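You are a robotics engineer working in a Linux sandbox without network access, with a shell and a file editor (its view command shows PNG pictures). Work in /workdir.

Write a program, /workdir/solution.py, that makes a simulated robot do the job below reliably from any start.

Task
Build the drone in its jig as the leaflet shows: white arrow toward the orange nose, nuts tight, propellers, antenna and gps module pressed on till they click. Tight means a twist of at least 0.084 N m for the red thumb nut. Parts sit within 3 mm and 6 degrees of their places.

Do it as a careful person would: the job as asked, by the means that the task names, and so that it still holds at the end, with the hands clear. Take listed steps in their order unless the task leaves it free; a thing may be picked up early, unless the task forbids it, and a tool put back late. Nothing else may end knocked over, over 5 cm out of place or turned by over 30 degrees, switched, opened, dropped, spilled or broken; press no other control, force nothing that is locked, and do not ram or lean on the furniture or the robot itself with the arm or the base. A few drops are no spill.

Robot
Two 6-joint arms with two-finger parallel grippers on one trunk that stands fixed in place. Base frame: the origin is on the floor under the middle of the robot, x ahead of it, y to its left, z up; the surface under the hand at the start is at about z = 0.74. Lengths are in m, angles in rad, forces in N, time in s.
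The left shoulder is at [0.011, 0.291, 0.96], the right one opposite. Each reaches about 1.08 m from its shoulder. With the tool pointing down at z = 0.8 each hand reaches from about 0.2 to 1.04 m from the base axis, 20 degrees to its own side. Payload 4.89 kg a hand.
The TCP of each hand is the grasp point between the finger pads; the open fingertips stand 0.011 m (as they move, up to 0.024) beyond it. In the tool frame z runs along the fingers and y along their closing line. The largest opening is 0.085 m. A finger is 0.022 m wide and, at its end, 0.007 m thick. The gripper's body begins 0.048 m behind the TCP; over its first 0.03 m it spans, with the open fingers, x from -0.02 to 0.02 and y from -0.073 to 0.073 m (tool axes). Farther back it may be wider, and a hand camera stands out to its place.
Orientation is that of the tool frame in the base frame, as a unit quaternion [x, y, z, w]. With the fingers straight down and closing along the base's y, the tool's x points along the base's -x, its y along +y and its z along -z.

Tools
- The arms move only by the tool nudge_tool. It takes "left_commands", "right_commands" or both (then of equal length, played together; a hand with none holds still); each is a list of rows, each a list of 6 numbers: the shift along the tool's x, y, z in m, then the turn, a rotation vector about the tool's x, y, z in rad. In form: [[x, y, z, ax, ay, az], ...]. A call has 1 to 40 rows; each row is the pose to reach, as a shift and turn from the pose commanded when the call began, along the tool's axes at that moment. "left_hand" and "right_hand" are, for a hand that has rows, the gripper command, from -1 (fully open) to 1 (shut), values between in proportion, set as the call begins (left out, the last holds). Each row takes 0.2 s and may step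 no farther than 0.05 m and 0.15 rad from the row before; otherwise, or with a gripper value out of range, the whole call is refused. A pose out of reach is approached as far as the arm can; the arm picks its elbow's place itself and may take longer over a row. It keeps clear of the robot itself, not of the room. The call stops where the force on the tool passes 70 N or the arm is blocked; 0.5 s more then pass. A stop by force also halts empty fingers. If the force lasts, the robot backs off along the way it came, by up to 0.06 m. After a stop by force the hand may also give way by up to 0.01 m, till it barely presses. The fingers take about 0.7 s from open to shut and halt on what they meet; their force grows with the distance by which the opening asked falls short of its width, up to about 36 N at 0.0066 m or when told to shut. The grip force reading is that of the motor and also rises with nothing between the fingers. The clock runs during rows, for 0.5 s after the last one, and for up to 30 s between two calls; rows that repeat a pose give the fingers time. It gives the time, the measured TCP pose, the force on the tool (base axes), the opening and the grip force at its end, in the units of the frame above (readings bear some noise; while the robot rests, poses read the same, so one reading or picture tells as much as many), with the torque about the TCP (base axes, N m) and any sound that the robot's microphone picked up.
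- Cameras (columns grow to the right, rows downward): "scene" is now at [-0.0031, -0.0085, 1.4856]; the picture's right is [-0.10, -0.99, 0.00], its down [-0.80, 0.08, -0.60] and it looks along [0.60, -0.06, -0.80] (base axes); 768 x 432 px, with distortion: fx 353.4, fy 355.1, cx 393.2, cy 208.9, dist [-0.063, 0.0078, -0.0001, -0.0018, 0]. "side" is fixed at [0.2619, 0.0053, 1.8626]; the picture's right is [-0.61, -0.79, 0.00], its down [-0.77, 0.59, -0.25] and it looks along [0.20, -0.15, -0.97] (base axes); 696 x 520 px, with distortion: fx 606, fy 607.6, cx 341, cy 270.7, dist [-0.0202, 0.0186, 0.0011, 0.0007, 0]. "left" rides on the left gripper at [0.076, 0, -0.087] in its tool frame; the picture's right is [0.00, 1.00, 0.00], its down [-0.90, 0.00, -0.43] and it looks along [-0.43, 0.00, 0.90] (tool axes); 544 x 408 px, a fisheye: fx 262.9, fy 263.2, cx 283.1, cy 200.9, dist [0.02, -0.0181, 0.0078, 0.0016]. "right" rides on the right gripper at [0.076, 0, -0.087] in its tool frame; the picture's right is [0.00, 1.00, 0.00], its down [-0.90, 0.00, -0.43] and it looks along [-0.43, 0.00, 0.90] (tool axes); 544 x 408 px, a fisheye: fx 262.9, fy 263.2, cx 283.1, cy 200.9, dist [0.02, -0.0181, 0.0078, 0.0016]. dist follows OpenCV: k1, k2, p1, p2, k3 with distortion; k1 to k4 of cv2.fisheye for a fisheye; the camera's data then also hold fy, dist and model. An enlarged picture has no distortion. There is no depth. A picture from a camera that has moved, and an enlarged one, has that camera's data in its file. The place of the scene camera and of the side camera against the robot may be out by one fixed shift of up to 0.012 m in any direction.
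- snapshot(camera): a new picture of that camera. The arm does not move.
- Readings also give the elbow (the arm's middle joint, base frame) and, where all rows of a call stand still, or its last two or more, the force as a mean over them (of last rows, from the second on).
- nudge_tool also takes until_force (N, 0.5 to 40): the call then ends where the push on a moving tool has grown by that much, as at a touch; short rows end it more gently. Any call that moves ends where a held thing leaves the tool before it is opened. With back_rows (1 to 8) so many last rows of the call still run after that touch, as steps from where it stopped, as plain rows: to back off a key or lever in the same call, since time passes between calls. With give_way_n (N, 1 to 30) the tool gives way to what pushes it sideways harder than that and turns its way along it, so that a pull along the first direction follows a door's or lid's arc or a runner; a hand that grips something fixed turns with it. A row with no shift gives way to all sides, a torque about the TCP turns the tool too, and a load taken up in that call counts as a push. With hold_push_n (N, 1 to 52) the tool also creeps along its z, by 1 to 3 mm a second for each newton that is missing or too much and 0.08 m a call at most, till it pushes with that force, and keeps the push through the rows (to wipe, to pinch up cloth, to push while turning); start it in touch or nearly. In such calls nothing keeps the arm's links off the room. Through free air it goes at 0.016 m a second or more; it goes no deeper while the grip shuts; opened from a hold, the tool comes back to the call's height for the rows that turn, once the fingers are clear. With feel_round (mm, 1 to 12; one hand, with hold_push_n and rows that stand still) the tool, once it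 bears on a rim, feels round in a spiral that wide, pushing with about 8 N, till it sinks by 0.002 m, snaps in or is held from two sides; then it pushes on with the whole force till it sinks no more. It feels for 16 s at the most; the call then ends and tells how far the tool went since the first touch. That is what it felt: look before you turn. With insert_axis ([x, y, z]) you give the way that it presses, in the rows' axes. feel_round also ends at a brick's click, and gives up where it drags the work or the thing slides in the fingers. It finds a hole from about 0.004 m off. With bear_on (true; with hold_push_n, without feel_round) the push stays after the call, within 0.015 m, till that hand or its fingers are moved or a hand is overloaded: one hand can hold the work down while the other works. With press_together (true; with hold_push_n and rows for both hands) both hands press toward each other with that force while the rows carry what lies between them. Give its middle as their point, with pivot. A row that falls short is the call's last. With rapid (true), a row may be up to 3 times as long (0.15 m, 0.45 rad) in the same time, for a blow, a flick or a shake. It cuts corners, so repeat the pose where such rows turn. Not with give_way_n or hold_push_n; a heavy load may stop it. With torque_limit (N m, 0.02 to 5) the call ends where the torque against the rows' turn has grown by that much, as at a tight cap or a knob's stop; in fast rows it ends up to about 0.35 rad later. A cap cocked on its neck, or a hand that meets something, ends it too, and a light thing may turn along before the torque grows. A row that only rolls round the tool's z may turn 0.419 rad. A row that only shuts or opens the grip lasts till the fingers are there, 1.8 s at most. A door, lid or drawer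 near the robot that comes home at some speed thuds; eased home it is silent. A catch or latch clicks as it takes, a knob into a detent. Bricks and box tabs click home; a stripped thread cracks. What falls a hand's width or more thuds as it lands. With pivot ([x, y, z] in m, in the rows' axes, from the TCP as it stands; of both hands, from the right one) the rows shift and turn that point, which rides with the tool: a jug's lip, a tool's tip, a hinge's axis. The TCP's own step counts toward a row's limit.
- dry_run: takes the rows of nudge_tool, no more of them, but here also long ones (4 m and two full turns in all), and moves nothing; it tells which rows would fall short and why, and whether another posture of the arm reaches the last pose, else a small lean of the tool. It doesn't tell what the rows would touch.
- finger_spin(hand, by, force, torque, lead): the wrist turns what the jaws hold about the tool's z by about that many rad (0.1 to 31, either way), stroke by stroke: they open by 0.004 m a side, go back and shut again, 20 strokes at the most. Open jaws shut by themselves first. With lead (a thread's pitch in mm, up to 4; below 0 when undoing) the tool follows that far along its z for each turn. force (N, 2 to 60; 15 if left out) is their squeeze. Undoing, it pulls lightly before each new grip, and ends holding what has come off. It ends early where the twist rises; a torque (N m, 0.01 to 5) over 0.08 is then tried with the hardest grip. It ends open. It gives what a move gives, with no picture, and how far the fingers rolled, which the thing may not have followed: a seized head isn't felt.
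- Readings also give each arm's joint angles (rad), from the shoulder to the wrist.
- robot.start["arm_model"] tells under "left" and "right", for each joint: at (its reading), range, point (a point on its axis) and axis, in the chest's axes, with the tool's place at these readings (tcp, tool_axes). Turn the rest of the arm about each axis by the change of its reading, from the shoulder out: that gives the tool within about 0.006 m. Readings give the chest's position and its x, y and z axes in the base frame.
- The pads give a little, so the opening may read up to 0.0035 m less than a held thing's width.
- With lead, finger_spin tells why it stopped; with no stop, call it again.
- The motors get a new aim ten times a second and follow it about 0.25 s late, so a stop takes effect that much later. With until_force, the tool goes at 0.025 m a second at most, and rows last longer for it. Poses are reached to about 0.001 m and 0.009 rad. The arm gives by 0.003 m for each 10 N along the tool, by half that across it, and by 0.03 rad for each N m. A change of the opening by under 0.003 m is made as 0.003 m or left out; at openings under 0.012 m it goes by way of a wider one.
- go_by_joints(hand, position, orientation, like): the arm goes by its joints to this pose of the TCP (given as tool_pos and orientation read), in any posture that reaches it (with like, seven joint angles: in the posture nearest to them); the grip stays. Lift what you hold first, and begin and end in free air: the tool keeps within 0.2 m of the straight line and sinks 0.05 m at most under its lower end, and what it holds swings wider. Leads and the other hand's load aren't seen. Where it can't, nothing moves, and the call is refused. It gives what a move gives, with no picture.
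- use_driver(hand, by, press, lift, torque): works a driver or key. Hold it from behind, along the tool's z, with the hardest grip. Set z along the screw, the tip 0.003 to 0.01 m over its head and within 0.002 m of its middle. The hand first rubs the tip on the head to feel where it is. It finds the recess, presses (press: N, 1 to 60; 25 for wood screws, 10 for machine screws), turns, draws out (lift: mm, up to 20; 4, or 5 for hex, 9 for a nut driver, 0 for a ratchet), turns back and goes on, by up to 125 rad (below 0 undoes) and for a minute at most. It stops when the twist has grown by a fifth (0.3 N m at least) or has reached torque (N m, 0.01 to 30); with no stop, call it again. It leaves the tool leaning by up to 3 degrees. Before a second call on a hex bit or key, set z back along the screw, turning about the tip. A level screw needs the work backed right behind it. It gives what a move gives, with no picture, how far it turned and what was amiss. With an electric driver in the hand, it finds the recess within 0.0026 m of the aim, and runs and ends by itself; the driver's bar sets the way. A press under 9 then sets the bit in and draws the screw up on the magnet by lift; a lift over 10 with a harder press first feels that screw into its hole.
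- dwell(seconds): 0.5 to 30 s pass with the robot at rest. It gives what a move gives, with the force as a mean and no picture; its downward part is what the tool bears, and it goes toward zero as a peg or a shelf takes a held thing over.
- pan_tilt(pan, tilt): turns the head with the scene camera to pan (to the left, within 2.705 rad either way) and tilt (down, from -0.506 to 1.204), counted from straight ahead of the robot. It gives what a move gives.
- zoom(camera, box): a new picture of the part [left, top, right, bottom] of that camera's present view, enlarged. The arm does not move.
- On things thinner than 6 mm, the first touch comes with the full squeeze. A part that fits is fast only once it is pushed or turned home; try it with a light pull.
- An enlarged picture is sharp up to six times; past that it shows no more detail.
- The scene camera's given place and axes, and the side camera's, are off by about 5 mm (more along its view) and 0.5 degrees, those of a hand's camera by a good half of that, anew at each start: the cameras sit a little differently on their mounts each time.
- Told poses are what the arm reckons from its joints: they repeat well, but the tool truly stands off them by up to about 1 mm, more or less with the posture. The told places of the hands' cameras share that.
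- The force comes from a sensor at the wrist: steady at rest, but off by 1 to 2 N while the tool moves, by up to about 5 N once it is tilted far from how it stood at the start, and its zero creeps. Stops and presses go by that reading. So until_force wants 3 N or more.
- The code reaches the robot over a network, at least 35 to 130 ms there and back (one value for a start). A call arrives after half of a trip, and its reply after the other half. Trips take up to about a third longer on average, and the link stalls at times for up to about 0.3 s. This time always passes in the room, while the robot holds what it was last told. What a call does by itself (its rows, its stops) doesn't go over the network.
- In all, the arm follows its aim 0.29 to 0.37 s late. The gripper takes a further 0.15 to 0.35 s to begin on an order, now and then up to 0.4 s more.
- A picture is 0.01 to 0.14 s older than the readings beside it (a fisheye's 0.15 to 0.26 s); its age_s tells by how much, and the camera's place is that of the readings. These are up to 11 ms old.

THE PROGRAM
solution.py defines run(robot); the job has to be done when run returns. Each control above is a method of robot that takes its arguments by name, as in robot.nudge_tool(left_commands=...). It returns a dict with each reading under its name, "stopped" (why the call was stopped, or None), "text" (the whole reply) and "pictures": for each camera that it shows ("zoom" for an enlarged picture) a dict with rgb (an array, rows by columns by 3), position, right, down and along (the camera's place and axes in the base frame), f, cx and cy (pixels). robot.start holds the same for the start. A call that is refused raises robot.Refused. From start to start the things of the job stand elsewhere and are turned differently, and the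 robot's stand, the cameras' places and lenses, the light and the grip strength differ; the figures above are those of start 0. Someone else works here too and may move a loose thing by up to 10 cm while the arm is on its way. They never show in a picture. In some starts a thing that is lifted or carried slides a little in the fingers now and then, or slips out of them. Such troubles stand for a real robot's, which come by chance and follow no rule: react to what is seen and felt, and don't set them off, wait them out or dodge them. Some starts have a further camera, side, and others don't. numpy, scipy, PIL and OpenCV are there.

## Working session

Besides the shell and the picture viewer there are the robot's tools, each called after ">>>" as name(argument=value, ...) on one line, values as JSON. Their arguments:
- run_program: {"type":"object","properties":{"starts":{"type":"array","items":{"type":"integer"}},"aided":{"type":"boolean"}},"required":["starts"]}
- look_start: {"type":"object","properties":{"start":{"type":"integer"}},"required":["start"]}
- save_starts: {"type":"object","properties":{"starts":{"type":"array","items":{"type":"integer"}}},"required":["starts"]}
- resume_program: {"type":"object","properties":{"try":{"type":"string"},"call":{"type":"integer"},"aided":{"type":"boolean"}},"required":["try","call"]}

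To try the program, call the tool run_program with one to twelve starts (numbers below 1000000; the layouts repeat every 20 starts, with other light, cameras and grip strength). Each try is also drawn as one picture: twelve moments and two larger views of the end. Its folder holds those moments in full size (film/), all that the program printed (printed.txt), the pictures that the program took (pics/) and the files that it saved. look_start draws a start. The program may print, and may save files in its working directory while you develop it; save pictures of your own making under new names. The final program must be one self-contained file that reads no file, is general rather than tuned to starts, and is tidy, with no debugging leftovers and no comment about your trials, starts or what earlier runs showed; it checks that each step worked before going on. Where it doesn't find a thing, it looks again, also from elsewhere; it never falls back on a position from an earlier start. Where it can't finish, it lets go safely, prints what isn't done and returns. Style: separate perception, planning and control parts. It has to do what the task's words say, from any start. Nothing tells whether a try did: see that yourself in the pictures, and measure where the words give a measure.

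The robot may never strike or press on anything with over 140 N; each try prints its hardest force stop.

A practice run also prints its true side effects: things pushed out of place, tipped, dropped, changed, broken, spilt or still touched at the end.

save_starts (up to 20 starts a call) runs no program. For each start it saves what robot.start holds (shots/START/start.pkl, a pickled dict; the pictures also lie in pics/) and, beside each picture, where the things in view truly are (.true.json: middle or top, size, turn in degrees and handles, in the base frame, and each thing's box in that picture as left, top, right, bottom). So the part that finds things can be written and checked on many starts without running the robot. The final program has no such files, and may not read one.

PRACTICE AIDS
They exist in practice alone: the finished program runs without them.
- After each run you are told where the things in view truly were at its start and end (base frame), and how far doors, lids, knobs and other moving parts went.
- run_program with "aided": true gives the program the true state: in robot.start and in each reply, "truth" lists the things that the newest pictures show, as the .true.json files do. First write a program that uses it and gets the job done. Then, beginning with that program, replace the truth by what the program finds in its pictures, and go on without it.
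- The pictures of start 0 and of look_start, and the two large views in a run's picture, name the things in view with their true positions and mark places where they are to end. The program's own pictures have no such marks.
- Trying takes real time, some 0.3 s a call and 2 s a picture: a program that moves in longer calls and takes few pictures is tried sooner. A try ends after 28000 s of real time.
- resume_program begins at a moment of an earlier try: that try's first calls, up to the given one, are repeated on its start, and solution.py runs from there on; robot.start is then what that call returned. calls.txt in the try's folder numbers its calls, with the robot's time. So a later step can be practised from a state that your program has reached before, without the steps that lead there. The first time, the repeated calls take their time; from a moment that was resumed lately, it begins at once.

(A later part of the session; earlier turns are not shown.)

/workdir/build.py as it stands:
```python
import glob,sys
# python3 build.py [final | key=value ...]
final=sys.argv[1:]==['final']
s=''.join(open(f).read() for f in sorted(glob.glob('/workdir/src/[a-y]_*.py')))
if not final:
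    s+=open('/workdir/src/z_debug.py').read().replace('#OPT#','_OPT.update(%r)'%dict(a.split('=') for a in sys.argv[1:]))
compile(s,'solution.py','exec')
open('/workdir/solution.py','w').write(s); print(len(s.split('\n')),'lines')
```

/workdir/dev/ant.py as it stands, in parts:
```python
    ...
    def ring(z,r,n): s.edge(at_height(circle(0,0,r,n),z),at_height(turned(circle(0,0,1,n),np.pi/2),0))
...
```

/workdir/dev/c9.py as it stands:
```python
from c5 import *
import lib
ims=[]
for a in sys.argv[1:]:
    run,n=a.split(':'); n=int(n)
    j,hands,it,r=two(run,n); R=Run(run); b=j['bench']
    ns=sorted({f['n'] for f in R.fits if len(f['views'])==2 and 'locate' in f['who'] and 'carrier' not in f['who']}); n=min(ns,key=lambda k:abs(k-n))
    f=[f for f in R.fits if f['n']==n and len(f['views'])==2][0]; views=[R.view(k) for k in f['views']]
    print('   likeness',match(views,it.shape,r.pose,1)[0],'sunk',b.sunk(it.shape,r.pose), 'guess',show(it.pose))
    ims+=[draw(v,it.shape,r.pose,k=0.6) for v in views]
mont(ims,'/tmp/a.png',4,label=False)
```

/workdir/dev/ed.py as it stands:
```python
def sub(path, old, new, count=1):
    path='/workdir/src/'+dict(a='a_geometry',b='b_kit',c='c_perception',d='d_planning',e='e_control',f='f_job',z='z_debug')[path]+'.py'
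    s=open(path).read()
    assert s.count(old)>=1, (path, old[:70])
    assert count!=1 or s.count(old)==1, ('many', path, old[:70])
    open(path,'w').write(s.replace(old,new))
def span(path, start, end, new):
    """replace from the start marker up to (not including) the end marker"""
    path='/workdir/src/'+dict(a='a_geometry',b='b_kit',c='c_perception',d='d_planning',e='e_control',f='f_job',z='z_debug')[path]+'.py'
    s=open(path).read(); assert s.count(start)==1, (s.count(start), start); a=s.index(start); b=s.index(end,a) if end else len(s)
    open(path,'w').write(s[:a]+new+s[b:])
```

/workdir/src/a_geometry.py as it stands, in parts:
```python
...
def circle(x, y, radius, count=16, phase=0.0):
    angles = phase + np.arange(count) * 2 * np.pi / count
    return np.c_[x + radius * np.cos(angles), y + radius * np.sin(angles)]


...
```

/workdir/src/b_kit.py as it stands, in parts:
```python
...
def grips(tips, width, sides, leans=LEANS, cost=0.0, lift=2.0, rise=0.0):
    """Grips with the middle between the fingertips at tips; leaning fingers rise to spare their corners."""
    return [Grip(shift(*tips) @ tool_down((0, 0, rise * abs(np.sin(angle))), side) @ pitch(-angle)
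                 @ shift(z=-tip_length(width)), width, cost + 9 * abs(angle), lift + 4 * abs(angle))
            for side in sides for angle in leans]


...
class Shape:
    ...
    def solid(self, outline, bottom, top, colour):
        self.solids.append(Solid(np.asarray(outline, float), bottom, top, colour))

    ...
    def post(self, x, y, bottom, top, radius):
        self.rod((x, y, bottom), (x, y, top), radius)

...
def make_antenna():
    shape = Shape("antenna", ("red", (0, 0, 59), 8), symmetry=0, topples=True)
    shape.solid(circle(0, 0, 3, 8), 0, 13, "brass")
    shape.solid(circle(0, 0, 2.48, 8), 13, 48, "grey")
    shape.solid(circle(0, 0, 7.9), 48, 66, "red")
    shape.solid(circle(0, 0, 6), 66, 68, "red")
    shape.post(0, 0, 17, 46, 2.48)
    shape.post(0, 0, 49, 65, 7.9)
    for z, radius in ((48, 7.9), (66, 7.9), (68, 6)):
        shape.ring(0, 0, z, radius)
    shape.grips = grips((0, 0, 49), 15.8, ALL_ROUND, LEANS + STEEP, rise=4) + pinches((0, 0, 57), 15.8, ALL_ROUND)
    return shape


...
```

View /tmp/a.png

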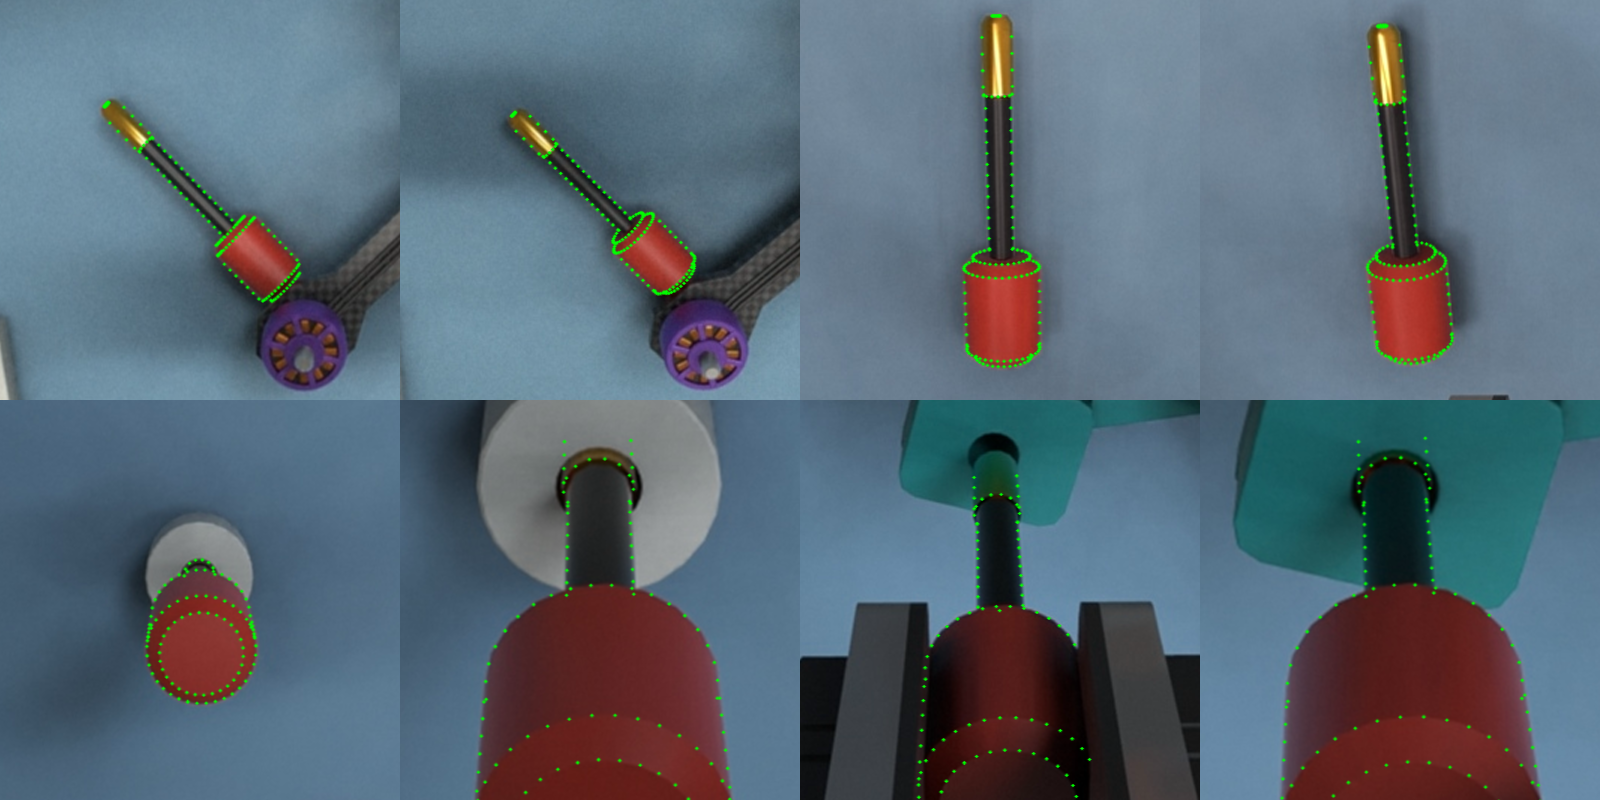

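```bash
cd /workdir/dev; python3 - <<'EOF'
from ed import *
span('b','''    shape.solid(circle(0, 0, 3, 8), 0, 13, "brass")''','''    shape.grips = grips((0, 0, 49), 15.8''','''    shape.solid(circle(0, 0, 2.85, 8), 0, 13.5, "brass")
    shape.solid(circle(0, 0, 2.48, 8), 13.5, 45.8, "grey")
    shape.solid(circle(0, 0, 6), 45.8, 68, "red")
    shape.solid(circle(0, 0, 7.9), 48, 66, "red")
    for bottom, top, radius in ((3, 12, 2.85), (16, 44, 2.48), (49, 65, 7.9)):
        shape.post(0, 0, bottom, top, radius)
    for z, radius in ((-0.3, 1.5), (13.55, 2.85), (45.8, 6), (48, 7.9), (66, 7.9), (68, 6)):
        shape.ring(0, 0, z, radius)
''')
EOF
grep -c "=== antenna" ../runs/01[89]*/log.txt | grep -v ':[01]$' | head; python3 c9.py 018_20:653 019_33:642 019_23:660 019_36:660
```

```text
../runs/018_start20/log.txt:6
../runs/019_start23/log.txt:25
../runs/019_start33/log.txt:13
../runs/019_start36/log.txt:19
018_20 653 antenna old (692.89,-168.14,757.01 yaw -6.72 lean 92.20) 0.81 new (611.61,-247.64,752.04 yaw 44.92 lean 87.02) 0.78 294 1.9s
   likeness 0.8550306746627816 sunk 3.358467575650252 guess (610.80,-248.38,748.44 yaw 45.00 lean 78.54)
019_33 642 antenna old (654.09,164.65,752.54 yaw -65.86 lean 88.06) 0.64 new (654.04,164.13,754.41 yaw 134.47 lean 89.65) 0.87 318 1.1s
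   likeness 0.8291721334542715 sunk 3.121778414466462 guess (653.17,167.17,752.79 yaw 90.05 lean 74.48)
019_23 665 antenna old (750.21,-68.41,858.46 yaw -179.94 lean 177.20) 0.97 new (750.50,-68.27,857.92 yaw 180.00 lean 177.20) 0.83 303 2.1s
   likeness 0.7456325775945101 sunk -39.70435713386371 guess (743.22,-70.02,755.09 yaw -120.57 lean 0.00)
019_36 663 antenna old (652.32,-19.62,857.22 yaw 179.98 lean 176.78) 0.97 new (652.66,-19.52,856.75 yaw -165.02 lean 176.62) 0.81 302 2.0s
   likeness 0.7461232149053671 sunk -38.512218596410094 guess (644.52,-20.30,743.52 yaw 0.08 lean 3.14)
```

View /tmp/a.png

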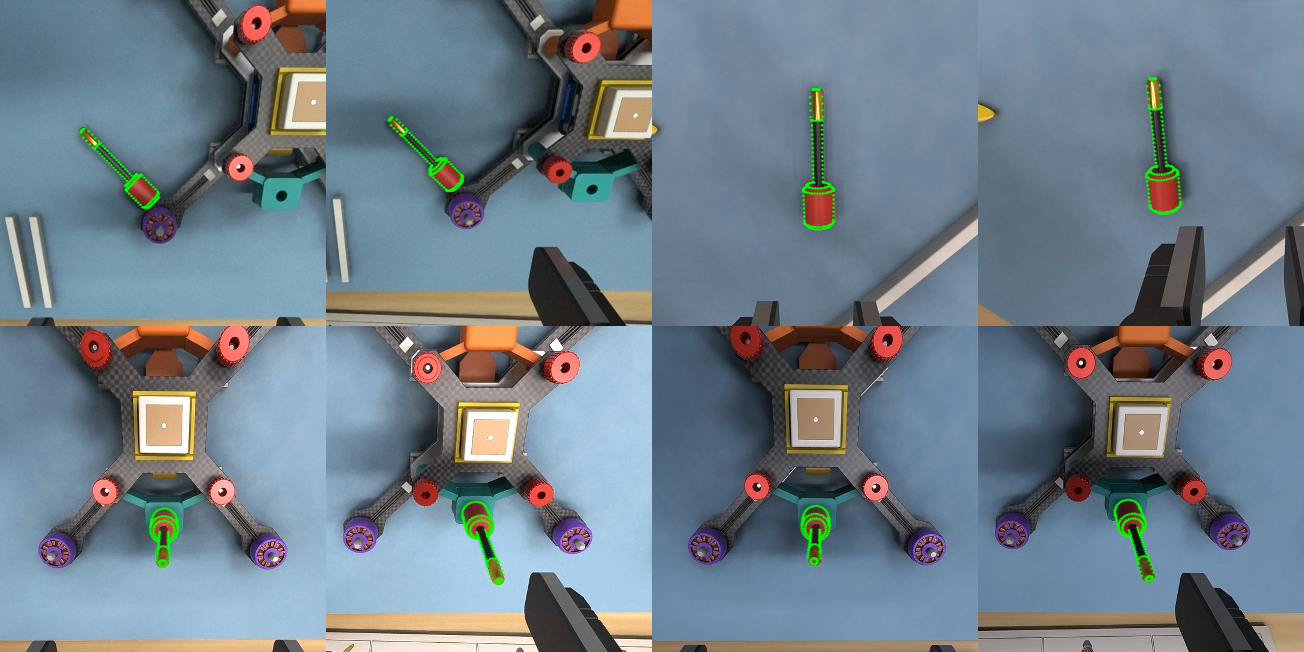

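```bash
cd /workdir/dev; timeout 500 python3 dry.py 017 1 2>&1 | cut -c1-200 | tail -5; cd ..; python3 build.py drops=0.3 quick=1 most=8; mkdir -p old/v020; cp src/*.py old/v020/
```

```text
1 [795. -72.] 1s moRx31(3) moRx31(5) moL^17x31(7) spR_b(694,-204) moL^9x31(14) clR(5) spL(8,1.0) flR(1) caR(5) taR(3) toR(3) thR(1) thR(1) thR(1) thR(3) gpR(2) anR(2) piR(2) yeL(1) yeR(3) piL^9(5)
2228 lines
```

>>> run_program(starts=[25,30,31,39,40,41,42,43,44,45,46,47])

```text
start 25: the program ran to its end; ended at 1267 s after 794 calls; force stops 0; side effects: none; picture: runs/020_start25/film.png
truly, at the start (base frame, m): motor arm middle [0.48, 0.263, 0.762], turned 57.0 degrees; motor arm middle [0.645, 0.238, 0.771], turned 55.0 degrees; motor arm middle [0.524, 0.073, 0.766], turned 22.0 degrees; motor arm middle [0.734, 0.125, 0.766], turned -100.0 degrees; silver clamp plate middle [0.76, -0.1, 0.76], turned -90.0 degrees; blue speed controller middle [0.59, -0.051, 0.754], turned -93.0 degrees; green flight controller middle [0.583, -0.155, 0.754], turned -90.0 degrees; orange camera pod middle [0.668, -0.098, 0.762], turned -90.0 degrees; teal tail mount middle [0.664, -0.2, 0.762], turned -90.0 degrees; top plate middle [0.76, -0.202, 0.762], turned -90.0 degrees; red thumb nut middle [0.653, 0.143, 0.755], turned -46.0 degrees; red thumb nut middle [0.559, 0.193, 0.755], turned -76.0 degrees; red thumb nut middle [0.522, -0.199, 0.755], turned -146.0 degrees; red thumb nut middle [0.506, -0.043, 0.755], turned -80.0 degrees; white gps module middle [0.838, -0.249, 0.747], turned 75.0 degrees; push-in antenna middle [0.52, -0.292, 0.784], turned -90.0 degrees
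truly, at the end (base frame, m): motor arm middle [0.583, 0.12, 0.771], turned 135.0 degrees; motor arm middle [0.673, 0.024, 0.771], turned -47.0 degrees; motor arm middle [0.578, 0.03, 0.771], turned -141.0 degrees; motor arm middle [0.678, 0.117, 0.771], turned 42.0 degrees; silver clamp plate middle [0.629, 0.073, 0.769], turned -3.0 degrees; blue speed controller middle [0.633, 0.073, 0.775], turned -93.0 degrees; green flight controller middle [0.629, 0.073, 0.784], turned -93.0 degrees; orange camera pod middle [0.581, 0.075, 0.782], turned -93.0 degrees; teal tail mount middle [0.672, 0.07, 0.782], turned -93.0 degrees; top plate middle [0.628, 0.073, 0.799], turned -93.0 degrees; red thumb nut middle [0.662, 0.103, 0.807], turned -73.0 degrees; red thumb nut middle [0.598, 0.106, 0.807], turned -72.0 degrees; red thumb nut middle [0.659, 0.039, 0.807], turned 34.0 degrees; red thumb nut middle [0.595, 0.042, 0.807], turned -82.0 degrees; white gps module middle [0.554, -0.078, 0.762], turned 150.0 degrees; push-in antenna middle [0.52, -0.292, 0.784], turned -90.0 degrees
Giving up: too many mishaps in a row. Not mounted: 1 gps module, 1 ant

start 30: the program ran to its end; ended at 1130 s after 714 calls; force stops 0; side effects: none; picture: runs/020_start30/film.png
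truly, at the start (base frame, m): motor arm middle [0.56, 0.011, 0.766], turned -35.0 degrees; motor arm middle [0.663, 0.122, 0.771], turned -101.0 degrees; motor arm middle [0.72, 0.138, 0.771], turned 90.0 degrees; motor arm middle [0.805, 0.105, 0.771], turned 35.0 degrees; silver clamp plate middle [0.81, -0.25, 0.76], turned -90.0 degrees; blue speed controller middle [0.605, -0.207, 0.754], turned 103.0 degrees; green flight controller middle [0.597, -0.297, 0.754], turned 66.0 degrees; orange camera pod middle [0.718, -0.248, 0.762], turned -90.0 degrees; teal tail mount middle [0.71, -0.354, 0.762], turned 86.0 degrees; top plate middle [0.81, -0.352, 0.762], turned -90.0 degrees; red thumb nut middle [0.576, -0.097, 0.755], turned -44.0 degrees; red thumb nut middle [0.548, -0.236, 0.755], turned -171.0 degrees; red thumb nut middle [0.544, -0.278, 0.755], turned -35.0 degrees; red thumb nut middle [0.564, -0.129, 0.755], turned 81.0 degrees; white gps module middle [0.599, -0.529, 0.747], turned 170.0 degrees; push-in antenna middle [0.57, -0.442, 0.784], turned -90.0 degrees
truly, at the end (base frame, m): motor arm middle [0.649, -0.023, 0.771], turned 135.0 degrees; motor arm middle [0.649, -0.116, 0.771], turned -135.0 degrees; motor arm middle [0.742, -0.023, 0.771], turned 44.0 degrees; motor arm middle [0.743, -0.116, 0.771], turned -45.0 degrees; silver clamp plate middle [0.695, -0.069, 0.769], turned 180.0 degrees; blue speed controller middle [0.7, -0.069, 0.775], turned -90.0 degrees; green flight controller middle [0.696, -0.069, 0.784], turned -90.0 degrees; orange camera pod middle [0.648, -0.069, 0.782], turned -90.0 degrees; teal tail mount middle [0.739, -0.069, 0.782], turned -90.0 degrees; top plate middle [0.695, -0.069, 0.798], turned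 -90.0 degrees; red thumb nut middle [0.663, -0.037, 0.807], turned -40.0 degrees; red thumb nut middle [0.727, -0.037, 0.807], turned -171.0 degrees; red thumb nut middle [0.663, -0.101, 0.807], turned 22.0 degrees; red thumb nut middle [0.727, -0.101, 0.807], turned 84.0 degrees; white gps module middle [0.695, -0.069, 0.805], turned -90.0 degrees; push-in antenna middle [0.748, -0.069, 0.812], turned -61.0 degrees
The drone is built.

start 31: the program ran to its end; ended at 1158 s after 731 calls; force stops 0; side effects: none; picture: runs/020_start31/film.png
truly, at the start (base frame, m): motor arm middle [0.62, 0.188, 0.771], turned 90.0 degrees; motor arm middle [0.697, 0.164, 0.771], turned -128.0 degrees; motor arm middle [0.6, 0.036, 0.766], turned 67.0 degrees; motor arm middle [0.887, -0.077, 0.766], turned 115.0 degrees; silver clamp plate middle [0.86, -0.2, 0.76], turned -90.0 degrees; blue speed controller middle [0.655, -0.315, 0.754], turned -97.0 degrees; green flight controller middle [0.674, -0.227, 0.754], turned -59.0 degrees; orange camera pod middle [0.768, -0.198, 0.762], turned -90.0 degrees; teal tail mount middle [0.776, -0.292, 0.762], turned 83.0 degrees; top plate middle [0.86, -0.302, 0.762], turned -90.0 degrees; red thumb nut middle [0.642, -0.102, 0.755], turned -35.0 degrees; red thumb nut middle [0.6, -0.1, 0.755], turned 71.0 degrees; red thumb nut middle [0.588, -0.296, 0.755], turned 118.0 degrees; red thumb nut middle [0.675, -0.077, 0.755], turned 151.0 degrees; white gps module middle [0.671, -0.463, 0.755], turned -23.0 degrees; push-in antenna middle [0.62, -0.392, 0.784], turned -90.0 degrees
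truly, at the end (base frame, m): motor arm middle [0.792, 0.027, 0.771], turned 44.0 degrees; motor arm middle [0.698, -0.066, 0.771], turned -135.0 degrees; motor arm middle [0.699, 0.027, 0.771], turned 135.0 degrees; motor arm middle [0.792, -0.066, 0.771], turned -45.0 degrees; silver clamp plate middle [0.745, -0.019, 0.769], turned -91.0 degrees; blue speed controller middle [0.749, -0.019, 0.775], turned -90.0 degrees; green flight controller middle [0.745, -0.02, 0.784], turned -90.0 degrees; orange camera pod middle [0.698, -0.019, 0.782], turned -90.0 degrees; teal tail mount middle [0.788, -0.02, 0.782], turned -90.0 degrees; top plate middle [0.744, -0.019, 0.798], turned -91.0 degrees; red thumb nut middle [0.777, 0.012, 0.807], turned -35.0 degrees; red thumb nut middle [0.713, 0.012, 0.807], turned 75.0 degrees; red thumb nut middle [0.777, -0.052, 0.807], turned 134.0 degrees; red thumb nut middle [0.713, -0.052, 0.807], turned 115.0 degrees; white gps module middle [0.744, -0.019, 0.804], turned 0.0 degrees; push-in antenna middle [0.797, -0.02, 0.812], turned -60.0 degrees
The drone is built.

start 39: the program ran to its end; ended at 126 s after 90 calls; force stops 0; side effects: kit arm1 is still touched; picture: runs/020_start39/film.png
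truly, at the start (base frame, m): motor arm middle [0.545, 0.079, 0.766], turned -1.0 degrees; motor arm middle [0.529, 0.174, 0.771], turned -49.0 degrees; motor arm middle [0.671, 0.135, 0.766], turned 173.0 degrees; motor arm middle [0.79, 0.041, 0.766], turned 99.0 degrees; silver clamp plate middle [0.76, -0.2, 0.76], turned -90.0 degrees; blue speed controller middle [0.571, -0.148, 0.754], turned 0.0 degrees; green flight controller middle [0.844, -0.334, 0.744], turned -107.0 degrees; orange camera pod middle [0.662, -0.138, 0.762], turned 113.0 degrees; teal tail mount middle [0.665, -0.3, 0.762], turned -90.0 degrees; top plate middle [0.76, -0.302, 0.762], turned -90.0 degrees; red thumb nut middle [0.54, -0.271, 0.755], turned -79.0 degrees; red thumb nut middle [0.494, -0.218, 0.755], turned 117.0 degrees; red thumb nut middle [0.505, -0.134, 0.755], turned 170.0 degrees; red thumb nut middle [0.516, -0.178, 0.755], turned 131.0 degrees; white gps module middle [0.596, -0.261, 0.757], turned 118.0 degrees; push-in antenna middle [0.52, -0.392, 0.784], turned -90.0 degrees
truly, at the end (base frame, m): motor arm middle [0.65, 0.162, 0.809], turned -161.0 degrees; motor arm middle [0.529, 0.174, 0.771], turned -49.0 degrees; motor arm middle [0.671, 0.135, 0.766], turned 173.0 degrees; motor arm middle [0.79, 0.041, 0.766], turned 99.0 degrees; silver clamp plate middle [0.76, -0.2, 0.76], turned -90.0 degrees; blue speed controller middle [0.571, -0.148, 0.754], turned 0.0 degrees; green flight controller middle [0.844, -0.334, 0.744], turned -107.0 degrees; orange camera pod middle [0.662, -0.138, 0.762], turned 113.0 degrees; teal tail mount middle [0.665, -0.3, 0.762], turned -90.0 degrees; top plate middle [0.76, -0.302, 0.762], turned -90.0 degrees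; red thumb nut middle [0.54, -0.271, 0.755], turned -79.0 degrees; red thumb nut middle [0.494, -0.218, 0.755], turned 117.0 degrees; red thumb nut middle [0.505, -0.134, 0.755], turned 170.0 degrees; red thumb nut middle [0.516, -0.178, 0.755], turned 131.0 degrees; white gps module middle [0.596, -0.261, 0.757], turned 118.0 degrees; push-in antenna middle [0.52, -0.392, 0.784], turned -90.0 degrees
Giving up: too many mishaps in a row. Not mounted: 4 motor arm, 1 clam
The hands aren't clear yet: the right hand fell short.
The hands aren't clear yet: the right hand fell short.
The hands aren't clear yet: the right hand fell short.

start 40: the program ran to its end; ended at 1095 s after 755 calls; force stops 0; side effects: none; picture: runs/020_start40/film.png
truly, at the start (base frame, m): motor arm middle [0.425, 0.032, 0.762], turned -60.0 degrees; motor arm middle [0.456, -0.144, 0.765], turned -24.0 degrees; motor arm middle [0.512, -0.007, 0.766], turned -71.0 degrees; motor arm middle [0.694, -0.006, 0.766], turned -40.0 degrees; silver clamp plate middle [0.71, -0.3, 0.76], turned -90.0 degrees; blue speed controller middle [0.521, -0.259, 0.754], turned -147.0 degrees; green flight controller middle [0.517, -0.357, 0.754], turned -113.0 degrees; orange camera pod middle [0.618, -0.298, 0.762], turned -90.0 degrees; teal tail mount middle [0.615, -0.4, 0.762], turned -90.0 degrees; top plate middle [0.71, -0.402, 0.762], turned -90.0 degrees; red thumb nut middle [0.608, -0.189, 0.755], turned -61.0 degrees; red thumb nut middle [0.443, -0.323, 0.755], turned -113.0 degrees; red thumb nut middle [0.46, -0.371, 0.755], turned -90.0 degrees; red thumb nut middle [0.578, -0.219, 0.755], turned 23.0 degrees; white gps module middle [0.513, -0.431,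 0.757], turned -88.0 degrees; push-in antenna middle [0.47, -0.492, 0.784], turned -90.0 degrees
truly, at the end (base frame, m): motor arm middle [0.548, -0.166, 0.771], turned -136.0 degrees; motor arm middle [0.641, -0.167, 0.771], turned -47.0 degrees; motor arm middle [0.548, -0.074, 0.771], turned 137.0 degrees; motor arm middle [0.643, -0.074, 0.771], turned 44.0 degrees; silver clamp plate middle [0.595, -0.12, 0.769], turned 180.0 degrees; blue speed controller middle [0.599, -0.12, 0.775], turned -91.0 degrees; green flight controller middle [0.595, -0.12, 0.784], turned -91.0 degrees; orange camera pod middle [0.548, -0.119, 0.782], turned -91.0 degrees; teal tail mount middle [0.639, -0.12, 0.782], turned -90.0 degrees; top plate middle [0.595, -0.12, 0.798], turned -90.0 degrees; red thumb nut middle [0.627, -0.152, 0.807], turned -56.0 degrees; red thumb nut middle [0.628, -0.088, 0.807], turned -85.0 degrees; red thumb nut middle [0.563, -0.151, 0.807], turned -52.0 degrees; red thumb nut middle [0.564, -0.088, 0.803], turned 127.0 degrees; white gps module middle [0.595, -0.12, 0.804], turned -90.0 degrees; push-in antenna middle [0.648, -0.12, 0.812], turned -60.0 degrees
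The drone is built.

start 41: the program ran to its end; ended at 1020 s after 725 calls; force stops 0; side effects: none; picture: runs/020_start41/film.png
truly, at the start (base frame, m): motor arm middle [0.716, 0.011, 0.766], turned -6.0 degrees; motor arm middle [0.745, 0.138, 0.771], turned 90.0 degrees; motor arm middle [0.799, 0.188, 0.766], turned -89.0 degrees; motor arm middle [0.915, 0.169, 0.766], turned 156.0 degrees; silver clamp plate middle [0.91, -0.25, 0.76], turned -90.0 degrees; blue speed controller middle [0.712, -0.208, 0.754], turned 145.0 degrees; green flight controller middle [0.733, -0.305, 0.754], turned -90.0 degrees; orange camera pod middle [0.818, -0.248, 0.762], turned -90.0 degrees; teal tail mount middle [0.815, -0.35, 0.762], turned -90.0 degrees; top plate middle [0.91, -0.352, 0.762], turned -90.0 degrees; red thumb nut middle [0.794, -0.131, 0.755], turned 156.0 degrees; red thumb nut middle [0.692, -0.362, 0.755], turned 140.0 degrees; red thumb nut middle [0.675, -0.33, 0.755], turned 79.0 degrees; red thumb nut middle [0.645, -0.28, 0.755], turned -64.0 degrees; white gps module middle [0.733, -0.368, 0.757], turned -90.0 degrees; push-in antenna middle [0.67, -0.442, 0.784], turned -90.0 degrees
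truly, at the end (base frame, m): motor arm middle [0.749, -0.023, 0.771], turned 135.0 degrees; motor arm middle [0.841, -0.022, 0.771], turned 45.0 degrees; motor arm middle [0.842, -0.116, 0.771], turned -45.0 degrees; motor arm middle [0.749, -0.115, 0.771], turned -135.0 degrees; silver clamp plate middle [0.795, -0.069, 0.769], turned -90.0 degrees; blue speed controller middle [0.799, -0.069, 0.775], turned -90.0 degrees; green flight controller middle [0.795, -0.069, 0.784], turned -90.0 degrees; orange camera pod middle [0.748, -0.069, 0.782], turned -90.0 degrees; teal tail mount middle [0.839, -0.069, 0.782], turned -90.0 degrees; top plate middle [0.796, -0.069, 0.798], turned -90.0 degrees; red thumb nut middle [0.763, -0.101, 0.807], turned 157.0 degrees; red thumb nut middle [0.827, -0.037, 0.807], turned -173.0 degrees; red thumb nut middle [0.763, -0.037, 0.807], turned 74.0 degrees; red thumb nut middle [0.827, -0.101, 0.807], turned -67.0 degrees; white gps module middle [0.796, -0.069, 0.804], turned -90.0 degrees; push-in antenna middle [0.848, -0.069, 0.812], turned -59.0 degrees
The drone is built.

start 42: the program ran to its end; ended at 932 s after 607 calls; force stops 0; side effects: none; picture: runs/020_start42/film.png
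truly, at the start (base frame, m): motor arm middle [0.55, 0.212, 0.764], turned 18.0 degrees; motor arm middle [0.573, 0.34, 0.766], turned -133.0 degrees; motor arm middle [0.72, 0.288, 0.771], turned 90.0 degrees; motor arm middle [0.804, 0.286, 0.771], turned 57.0 degrees; silver clamp plate middle [0.81, -0.1, 0.76], turned -90.0 degrees; blue speed controller middle [0.637, -0.082, 0.754], turned -90.0 degrees; green flight controller middle [0.596, -0.153, 0.754], turned -55.0 degrees; orange camera pod middle [0.718, -0.098, 0.762], turned -90.0 degrees; teal tail mount middle [0.715, -0.2, 0.762], turned 16.0 degrees; top plate middle [0.81, -0.202, 0.762], turned -90.0 degrees; red thumb nut middle [0.609, -0.02, 0.755], turned -101.0 degrees; red thumb nut middle [0.558, -0.254, 0.755], turned -34.0 degrees; red thumb nut middle [0.57, 0.015, 0.755], turned -130.0 degrees; red thumb nut middle [0.603, 0.01, 0.755], turned -108.0 degrees; white gps module middle [0.614, -0.24, 0.757], turned -44.0 degrees; push-in antenna middle [0.57, -0.292, 0.784], turned -90.0 degrees
truly, at the end (base frame, m): motor arm middle [0.649, 0.126, 0.771], turned 135.0 degrees; motor arm middle [0.743, 0.127, 0.771], turned 45.0 degrees; motor arm middle [0.65, 0.034, 0.771], turned -135.0 degrees; motor arm middle [0.743, 0.033, 0.771], turned -46.0 degrees; silver clamp plate middle [0.696, 0.08, 0.769], turned -90.0 degrees; blue speed controller middle [0.7, 0.08, 0.775], turned -90.0 degrees; green flight controller middle [0.696, 0.08, 0.784], turned -90.0 degrees; orange camera pod middle [0.648, 0.08, 0.782], turned -90.0 degrees; teal tail mount middle [0.739, 0.08, 0.782], turned -90.0 degrees; top plate middle [0.696, 0.081, 0.798], turned -90.0 degrees; red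 thumb nut middle [0.664, 0.048, 0.807], turned -100.0 degrees; red thumb nut middle [0.728, 0.112, 0.807], turned 26.0 degrees; red thumb nut middle [0.664, 0.112, 0.807], turned -130.0 degrees; red thumb nut middle [0.728, 0.048, 0.807], turned -89.0 degrees; white gps module middle [0.696, 0.081, 0.805], turned -89.0 degrees; push-in antenna middle [0.748, 0.08, 0.812], turned -60.0 degrees
The drone is built.

start 43: the program ran to its end; ended at 770 s after 527 calls; force stops 0; side effects: none; picture: runs/020_start43/film.png
truly, at the start (base frame, m): motor arm middle [0.57, 0.138, 0.771], turned 90.0 degrees; motor arm middle [0.591, -0.072, 0.766], turned 82.0 degrees; motor arm middle [0.686, 0.189, 0.766], turned -45.0 degrees; motor arm middle [0.767, 0.026, 0.766], turned -147.0 degrees; silver clamp plate middle [0.81, -0.25, 0.76], turned -90.0 degrees; blue speed controller middle [0.626, -0.225, 0.754], turned -169.0 degrees; green flight controller middle [0.617, -0.321, 0.754], turned -68.0 degrees; orange camera pod middle [0.73, -0.214, 0.762], turned -92.0 degrees; teal tail mount middle [0.714, -0.35, 0.762], turned -90.0 degrees; top plate middle [0.81, -0.352, 0.762], turned -90.0 degrees; red thumb nut middle [0.685, 0.009, 0.755], turned -84.0 degrees; red thumb nut middle [0.542, -0.14, 0.755], turned -120.0 degrees; red thumb nut middle [0.595, -0.158, 0.755], turned 112.0 degrees; red thumb nut middle [0.56, -0.369, 0.755], turned -90.0 degrees; white gps module middle [0.6, -0.389, 0.757], turned -156.0 degrees; push-in antenna middle [0.57, -0.442, 0.784], turned -90.0 degrees
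truly, at the end (base frame, m): motor arm middle [0.649, -0.116, 0.771], turned -135.0 degrees; motor arm middle [0.649, -0.023, 0.771], turned 134.0 degrees; motor arm middle [0.741, -0.117, 0.771], turned -45.0 degrees; motor arm middle [0.741, -0.023, 0.771], turned 45.0 degrees; silver clamp plate middle [0.695, -0.07, 0.769], turned -90.0 degrees; blue speed controller middle [0.699, -0.07, 0.775], turned -90.0 degrees; green flight controller middle [0.695, -0.07, 0.784], turned -90.0 degrees; orange camera pod middle [0.648, -0.069, 0.782], turned -90.0 degrees; teal tail mount middle [0.738, -0.07, 0.782], turned -90.0 degrees; top plate middle [0.695, -0.07, 0.798], turned -90.0 degrees; red thumb nut middle [0.663, -0.038, 0.807], turned -82.0 degrees; red thumb nut middle [0.727, -0.102, 0.807], turned -120.0 degrees; red thumb nut middle [0.727, -0.038, 0.807], turned -8.0 degrees; red thumb nut middle [0.663, -0.102, 0.807], turned -76.0 degrees; white gps module middle [0.695, -0.07, 0.805], turned -179.0 degrees; push-in antenna middle [0.747, -0.07, 0.812], turned -60.0 degrees
The drone is built.

start 44: the program ran to its end; ended at 979 s after 589 calls; force stops 0; side effects: none; picture: runs/020_start44/film.png
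truly, at the start (base frame, m): motor arm middle [0.682, 0.112, 0.771], turned -108.0 degrees; motor arm middle [0.751, 0.118, 0.771], turned -79.0 degrees; motor arm middle [0.82, 0.188, 0.771], turned 90.0 degrees; motor arm middle [0.951, 0.246, 0.76], turned 30.0 degrees; silver clamp plate middle [0.91, -0.2, 0.76], turned -90.0 degrees; blue speed controller middle [0.737, -0.182, 0.754], turned -90.0 degrees; green flight controller middle [0.733, -0.255, 0.754], turned -90.0 degrees; orange camera pod middle [0.818, -0.198, 0.762], turned -90.0 degrees; teal tail mount middle [0.814, -0.3, 0.762], turned -90.0 degrees; top plate middle [0.91, -0.302, 0.762], turned -90.0 degrees; red thumb nut middle [0.675, 0.001, 0.755], turned -142.0 degrees; red thumb nut middle [0.668, -0.308, 0.755], turned -106.0 degrees; red thumb nut middle [0.702, -0.077, 0.755], turned 95.0 degrees; red thumb nut middle [0.692, -0.275, 0.755], turned 20.0 degrees; white gps module middle [0.767, -0.332, 0.757], turned 29.0 degrees; push-in antenna middle [0.67, -0.392, 0.784], turned -90.0 degrees
truly, at the end (base frame, m): motor arm middle [0.841, 0.026, 0.771], turned 46.0 degrees; motor arm middle [0.749, 0.027, 0.771], turned 134.0 degrees; motor arm middle [0.841, -0.067, 0.771], turned -45.0 degrees; motor arm middle [0.748, -0.067, 0.771], turned -136.0 degrees; silver clamp plate middle [0.796, -0.021, 0.769], turned -90.0 degrees; blue speed controller middle [0.8, -0.021, 0.775], turned -90.0 degrees; green flight controller middle [0.796, -0.021, 0.784], turned -90.0 degrees; orange camera pod middle [0.748, -0.021, 0.782], turned -90.0 degrees; teal tail mount middle [0.809, -0.075, 0.77], turned -113.0 degrees; top plate middle [0.91, -0.302, 0.762], turned -90.0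 degrees; red thumb nut middle [0.675, 0.001, 0.755], turned -142.0 degrees; red thumb nut middle [0.668, -0.308, 0.755], turned -106.0 degrees; red thumb nut middle [0.666, -0.088, 0.755], turned 85.0 degrees; red thumb nut middle [0.692, -0.275, 0.755], turned 20.0 degrees; white gps module middle [0.767, -0.332, 0.757], turned 29.0 degrees; push-in antenna middle [0.67, -0.392, 0.784], turned -90.0 degrees
Giving up: too many mishaps in a row. Not mounted: 1 tail mount, 1 top

start 45: the program ran to its end; ended at 1293 s after 860 calls; force stops 0; side effects: none; picture: runs/020_start45/film.png
truly, at the start (base frame, m): motor arm middle [0.48, 0.263, 0.762], turned 57.0 degrees; motor arm middle [0.645, 0.238, 0.771], turned 55.0 degrees; motor arm middle [0.524, 0.073, 0.766], turned 22.0 degrees; motor arm middle [0.734, 0.125, 0.766], turned -100.0 degrees; silver clamp plate middle [0.76, -0.1, 0.76], turned -90.0 degrees; blue speed controller middle [0.59, -0.051, 0.754], turned -93.0 degrees; green flight controller middle [0.583, -0.155, 0.754], turned -90.0 degrees; orange camera pod middle [0.668, -0.098, 0.762], turned -90.0 degrees; teal tail mount middle [0.664, -0.2, 0.762], turned -90.0 degrees; top plate middle [0.76, -0.202, 0.762], turned -90.0 degrees; red thumb nut middle [0.653, 0.143, 0.755], turned -46.0 degrees; red thumb nut middle [0.559, 0.193, 0.755], turned -76.0 degrees; red thumb nut middle [0.522, -0.199, 0.755], turned -146.0 degrees; red thumb nut middle [0.506, -0.043, 0.755], turned -80.0 degrees; white gps module middle [0.838, -0.249, 0.747], turned 75.0 degrees; push-in antenna middle [0.52, -0.292, 0.784], turned -90.0 degrees
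truly, at the end (base frame, m): motor arm middle [0.598, 0.125, 0.771], turned 137.0 degrees; motor arm middle [0.693, 0.033, 0.771], turned -45.0 degrees; motor arm middle [0.599, 0.034, 0.771], turned -136.0 degrees; motor arm middle [0.693, 0.126, 0.771], turned 45.0 degrees; silver clamp plate middle [0.646, 0.079, 0.769], turned -180.0 degrees; blue speed controller middle [0.65, 0.079, 0.775], turned -90.0 degrees; green flight controller middle [0.646, 0.079, 0.784], turned -90.0 degrees; orange camera pod middle [0.598, 0.079, 0.782], turned -90.0 degrees; teal tail mount middle [0.689, 0.079, 0.782], turned -90.0 degrees; top plate middle [0.645, 0.079, 0.798], turned -90.0 degrees; red thumb nut middle [0.678, 0.112, 0.807], turned -50.0 degrees; red thumb nut middle [0.678, 0.048, 0.807], turned 172.0 degrees; red thumb nut middle [0.614, 0.112, 0.807], turned -171.0 degrees; red thumb nut middle [0.614, 0.048, 0.807], turned -87.0 degrees; white gps module middle [0.645, 0.079, 0.804], turned 90.0 degrees; push-in antenna middle [0.698, 0.079, 0.812], turned -60.0 degrees
The drone is built.

start 46: the program ran to its end; ended at 1200 s after 811 calls; force stops 0; side effects: none; picture: runs/020_start46/film.png
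truly, at the start (base frame, m): motor arm middle [0.537, 0.089, 0.762], turned -17.0 degrees; motor arm middle [0.551, 0.234, 0.766], turned -59.0 degrees; motor arm middle [0.705, 0.14, 0.771], turned 98.0 degrees; motor arm middle [0.821, 0.214, 0.766], turned 143.0 degrees; silver clamp plate middle [0.81, -0.2, 0.76], turned -90.0 degrees; blue speed controller middle [0.64, -0.134, 0.754], turned 138.0 degrees; green flight controller middle [0.633, -0.255, 0.754], turned -90.0 degrees; orange camera pod middle [0.718, -0.198, 0.762], turned -90.0 degrees; teal tail mount middle [0.714, -0.3, 0.762], turned -90.0 degrees; top plate middle [0.81, -0.302, 0.762], turned -90.0 degrees; red thumb nut middle [0.567, -0.105, 0.755], turned 71.0 degrees; red thumb nut middle [0.638, 0.073, 0.755], turned 131.0 degrees; red thumb nut middle [0.579, -0.041, 0.755], turned 130.0 degrees; red thumb nut middle [0.583, -0.239, 0.755], turned -161.0 degrees; white gps module middle [0.659, -0.306, 0.757], turned -90.0 degrees; push-in antenna middle [0.57, -0.392, 0.784], turned -90.0 degrees
truly, at the end (base frame, m): motor arm middle [0.742, 0.026, 0.771], turned 46.0 degrees; motor arm middle [0.742, -0.067, 0.771], turned -45.0 degrees; motor arm middle [0.649, -0.067, 0.771], turned -136.0 degrees; motor arm middle [0.648, 0.024, 0.771], turned 138.0 degrees; silver clamp plate middle [0.696, -0.02, 0.769], turned -90.0 degrees; blue speed controller middle [0.7, -0.02, 0.775], turned -90.0 degrees; green flight controller middle [0.696, -0.02, 0.784], turned -90.0 degrees; orange camera pod middle [0.648, -0.021, 0.782], turned -90.0 degrees; teal tail mount middle [0.739, -0.021, 0.782], turned -90.0 degrees; top plate middle [0.696, -0.021, 0.798], turned -180.0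 degrees; red thumb nut middle [0.641, 0.012, 0.756], turned -67.0 degrees; red thumb nut middle [0.664, 0.011, 0.807], turned 128.0 degrees; red thumb nut middle [0.664, -0.053, 0.807], turned 128.0 degrees; red thumb nut middle [0.728, -0.053, 0.807], turned -160.0 degrees; white gps module middle [0.659, -0.306, 0.757], turned -89.0 degrees; push-in antenna middle [0.57, -0.392, 0.784], turned -90.0 degrees
Giving up: too many mishaps in a row. Not mounted: 1 thumb nut, 1 gps

start 47: the program ran to its end; ended at 1017 s after 693 calls; force stops 0; side effects: none; picture: runs/020_start47/film.png
truly, at the start (base frame, m): motor arm middle [0.621, 0.296, 0.762], turned -63.0 degrees; motor arm middle [0.633, 0.098, 0.762], turned 40.0 degrees; motor arm middle [0.766, 0.243, 0.766], turned 8.0 degrees; motor arm middle [0.922, 0.484, 0.756], turned 177.0 degrees; silver clamp plate middle [0.91, -0.15, 0.76], turned -90.0 degrees; blue speed controller middle [0.737, -0.132, 0.754], turned -90.0 degrees; green flight controller middle [0.728, -0.197, 0.754], turned 127.0 degrees; orange camera pod middle [0.818, -0.148, 0.762], turned -90.0 degrees; teal tail mount middle [0.814, -0.25, 0.762], turned -90.0 degrees; top plate middle [0.91, -0.252, 0.762], turned -90.0 degrees; red thumb nut middle [0.789, -0.042, 0.755], turned -164.0 degrees; red thumb nut middle [0.672, -0.088, 0.755], turned -111.0 degrees; red thumb nut middle [0.653, 0.013, 0.755], turned 56.0 degrees; red thumb nut middle [0.639, -0.297, 0.755], turned 121.0 degrees; white gps module middle [0.733, -0.268, 0.757], turned -90.0 degrees; push-in antenna middle [0.67, -0.342, 0.784], turned -90.0 degrees
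truly, at the end (base frame, m): motor arm middle [0.843, 0.076, 0.771], turned 45.0 degrees; motor arm middle [0.748, -0.015, 0.771], turned -135.0 degrees; motor arm middle [0.749, 0.076, 0.771], turned 136.0 degrees; motor arm middle [0.842, -0.017, 0.771], turned -46.0 degrees; silver clamp plate middle [0.796, 0.03, 0.769], turned -91.0 degrees; blue speed controller middle [0.8, 0.03, 0.775], turned -90.0 degrees; green flight controller middle [0.796, 0.03, 0.784], turned -90.0 degrees; orange camera pod middle [0.748, 0.031, 0.782], turned -90.0 degrees; teal tail mount middle [0.839, 0.03, 0.782], turned -90.0 degrees; top plate middle [0.796, 0.03, 0.798], turned -90.0 degrees; red thumb nut middle [0.827, -0.002, 0.807], turned -83.0 degrees; red thumb nut middle [0.764, 0.062, 0.807], turned -109.0 degrees; red thumb nut middle [0.763, -0.002, 0.807], turned 51.0 degrees; red thumb nut middle [0.828, 0.062, 0.807], turned 128.0 degrees; white gps module middle [0.796, 0.03, 0.804], turned -91.0 degrees; push-in antenna middle [0.848, 0.03, 0.812], turned -60.0 degrees
The drone is built.
```

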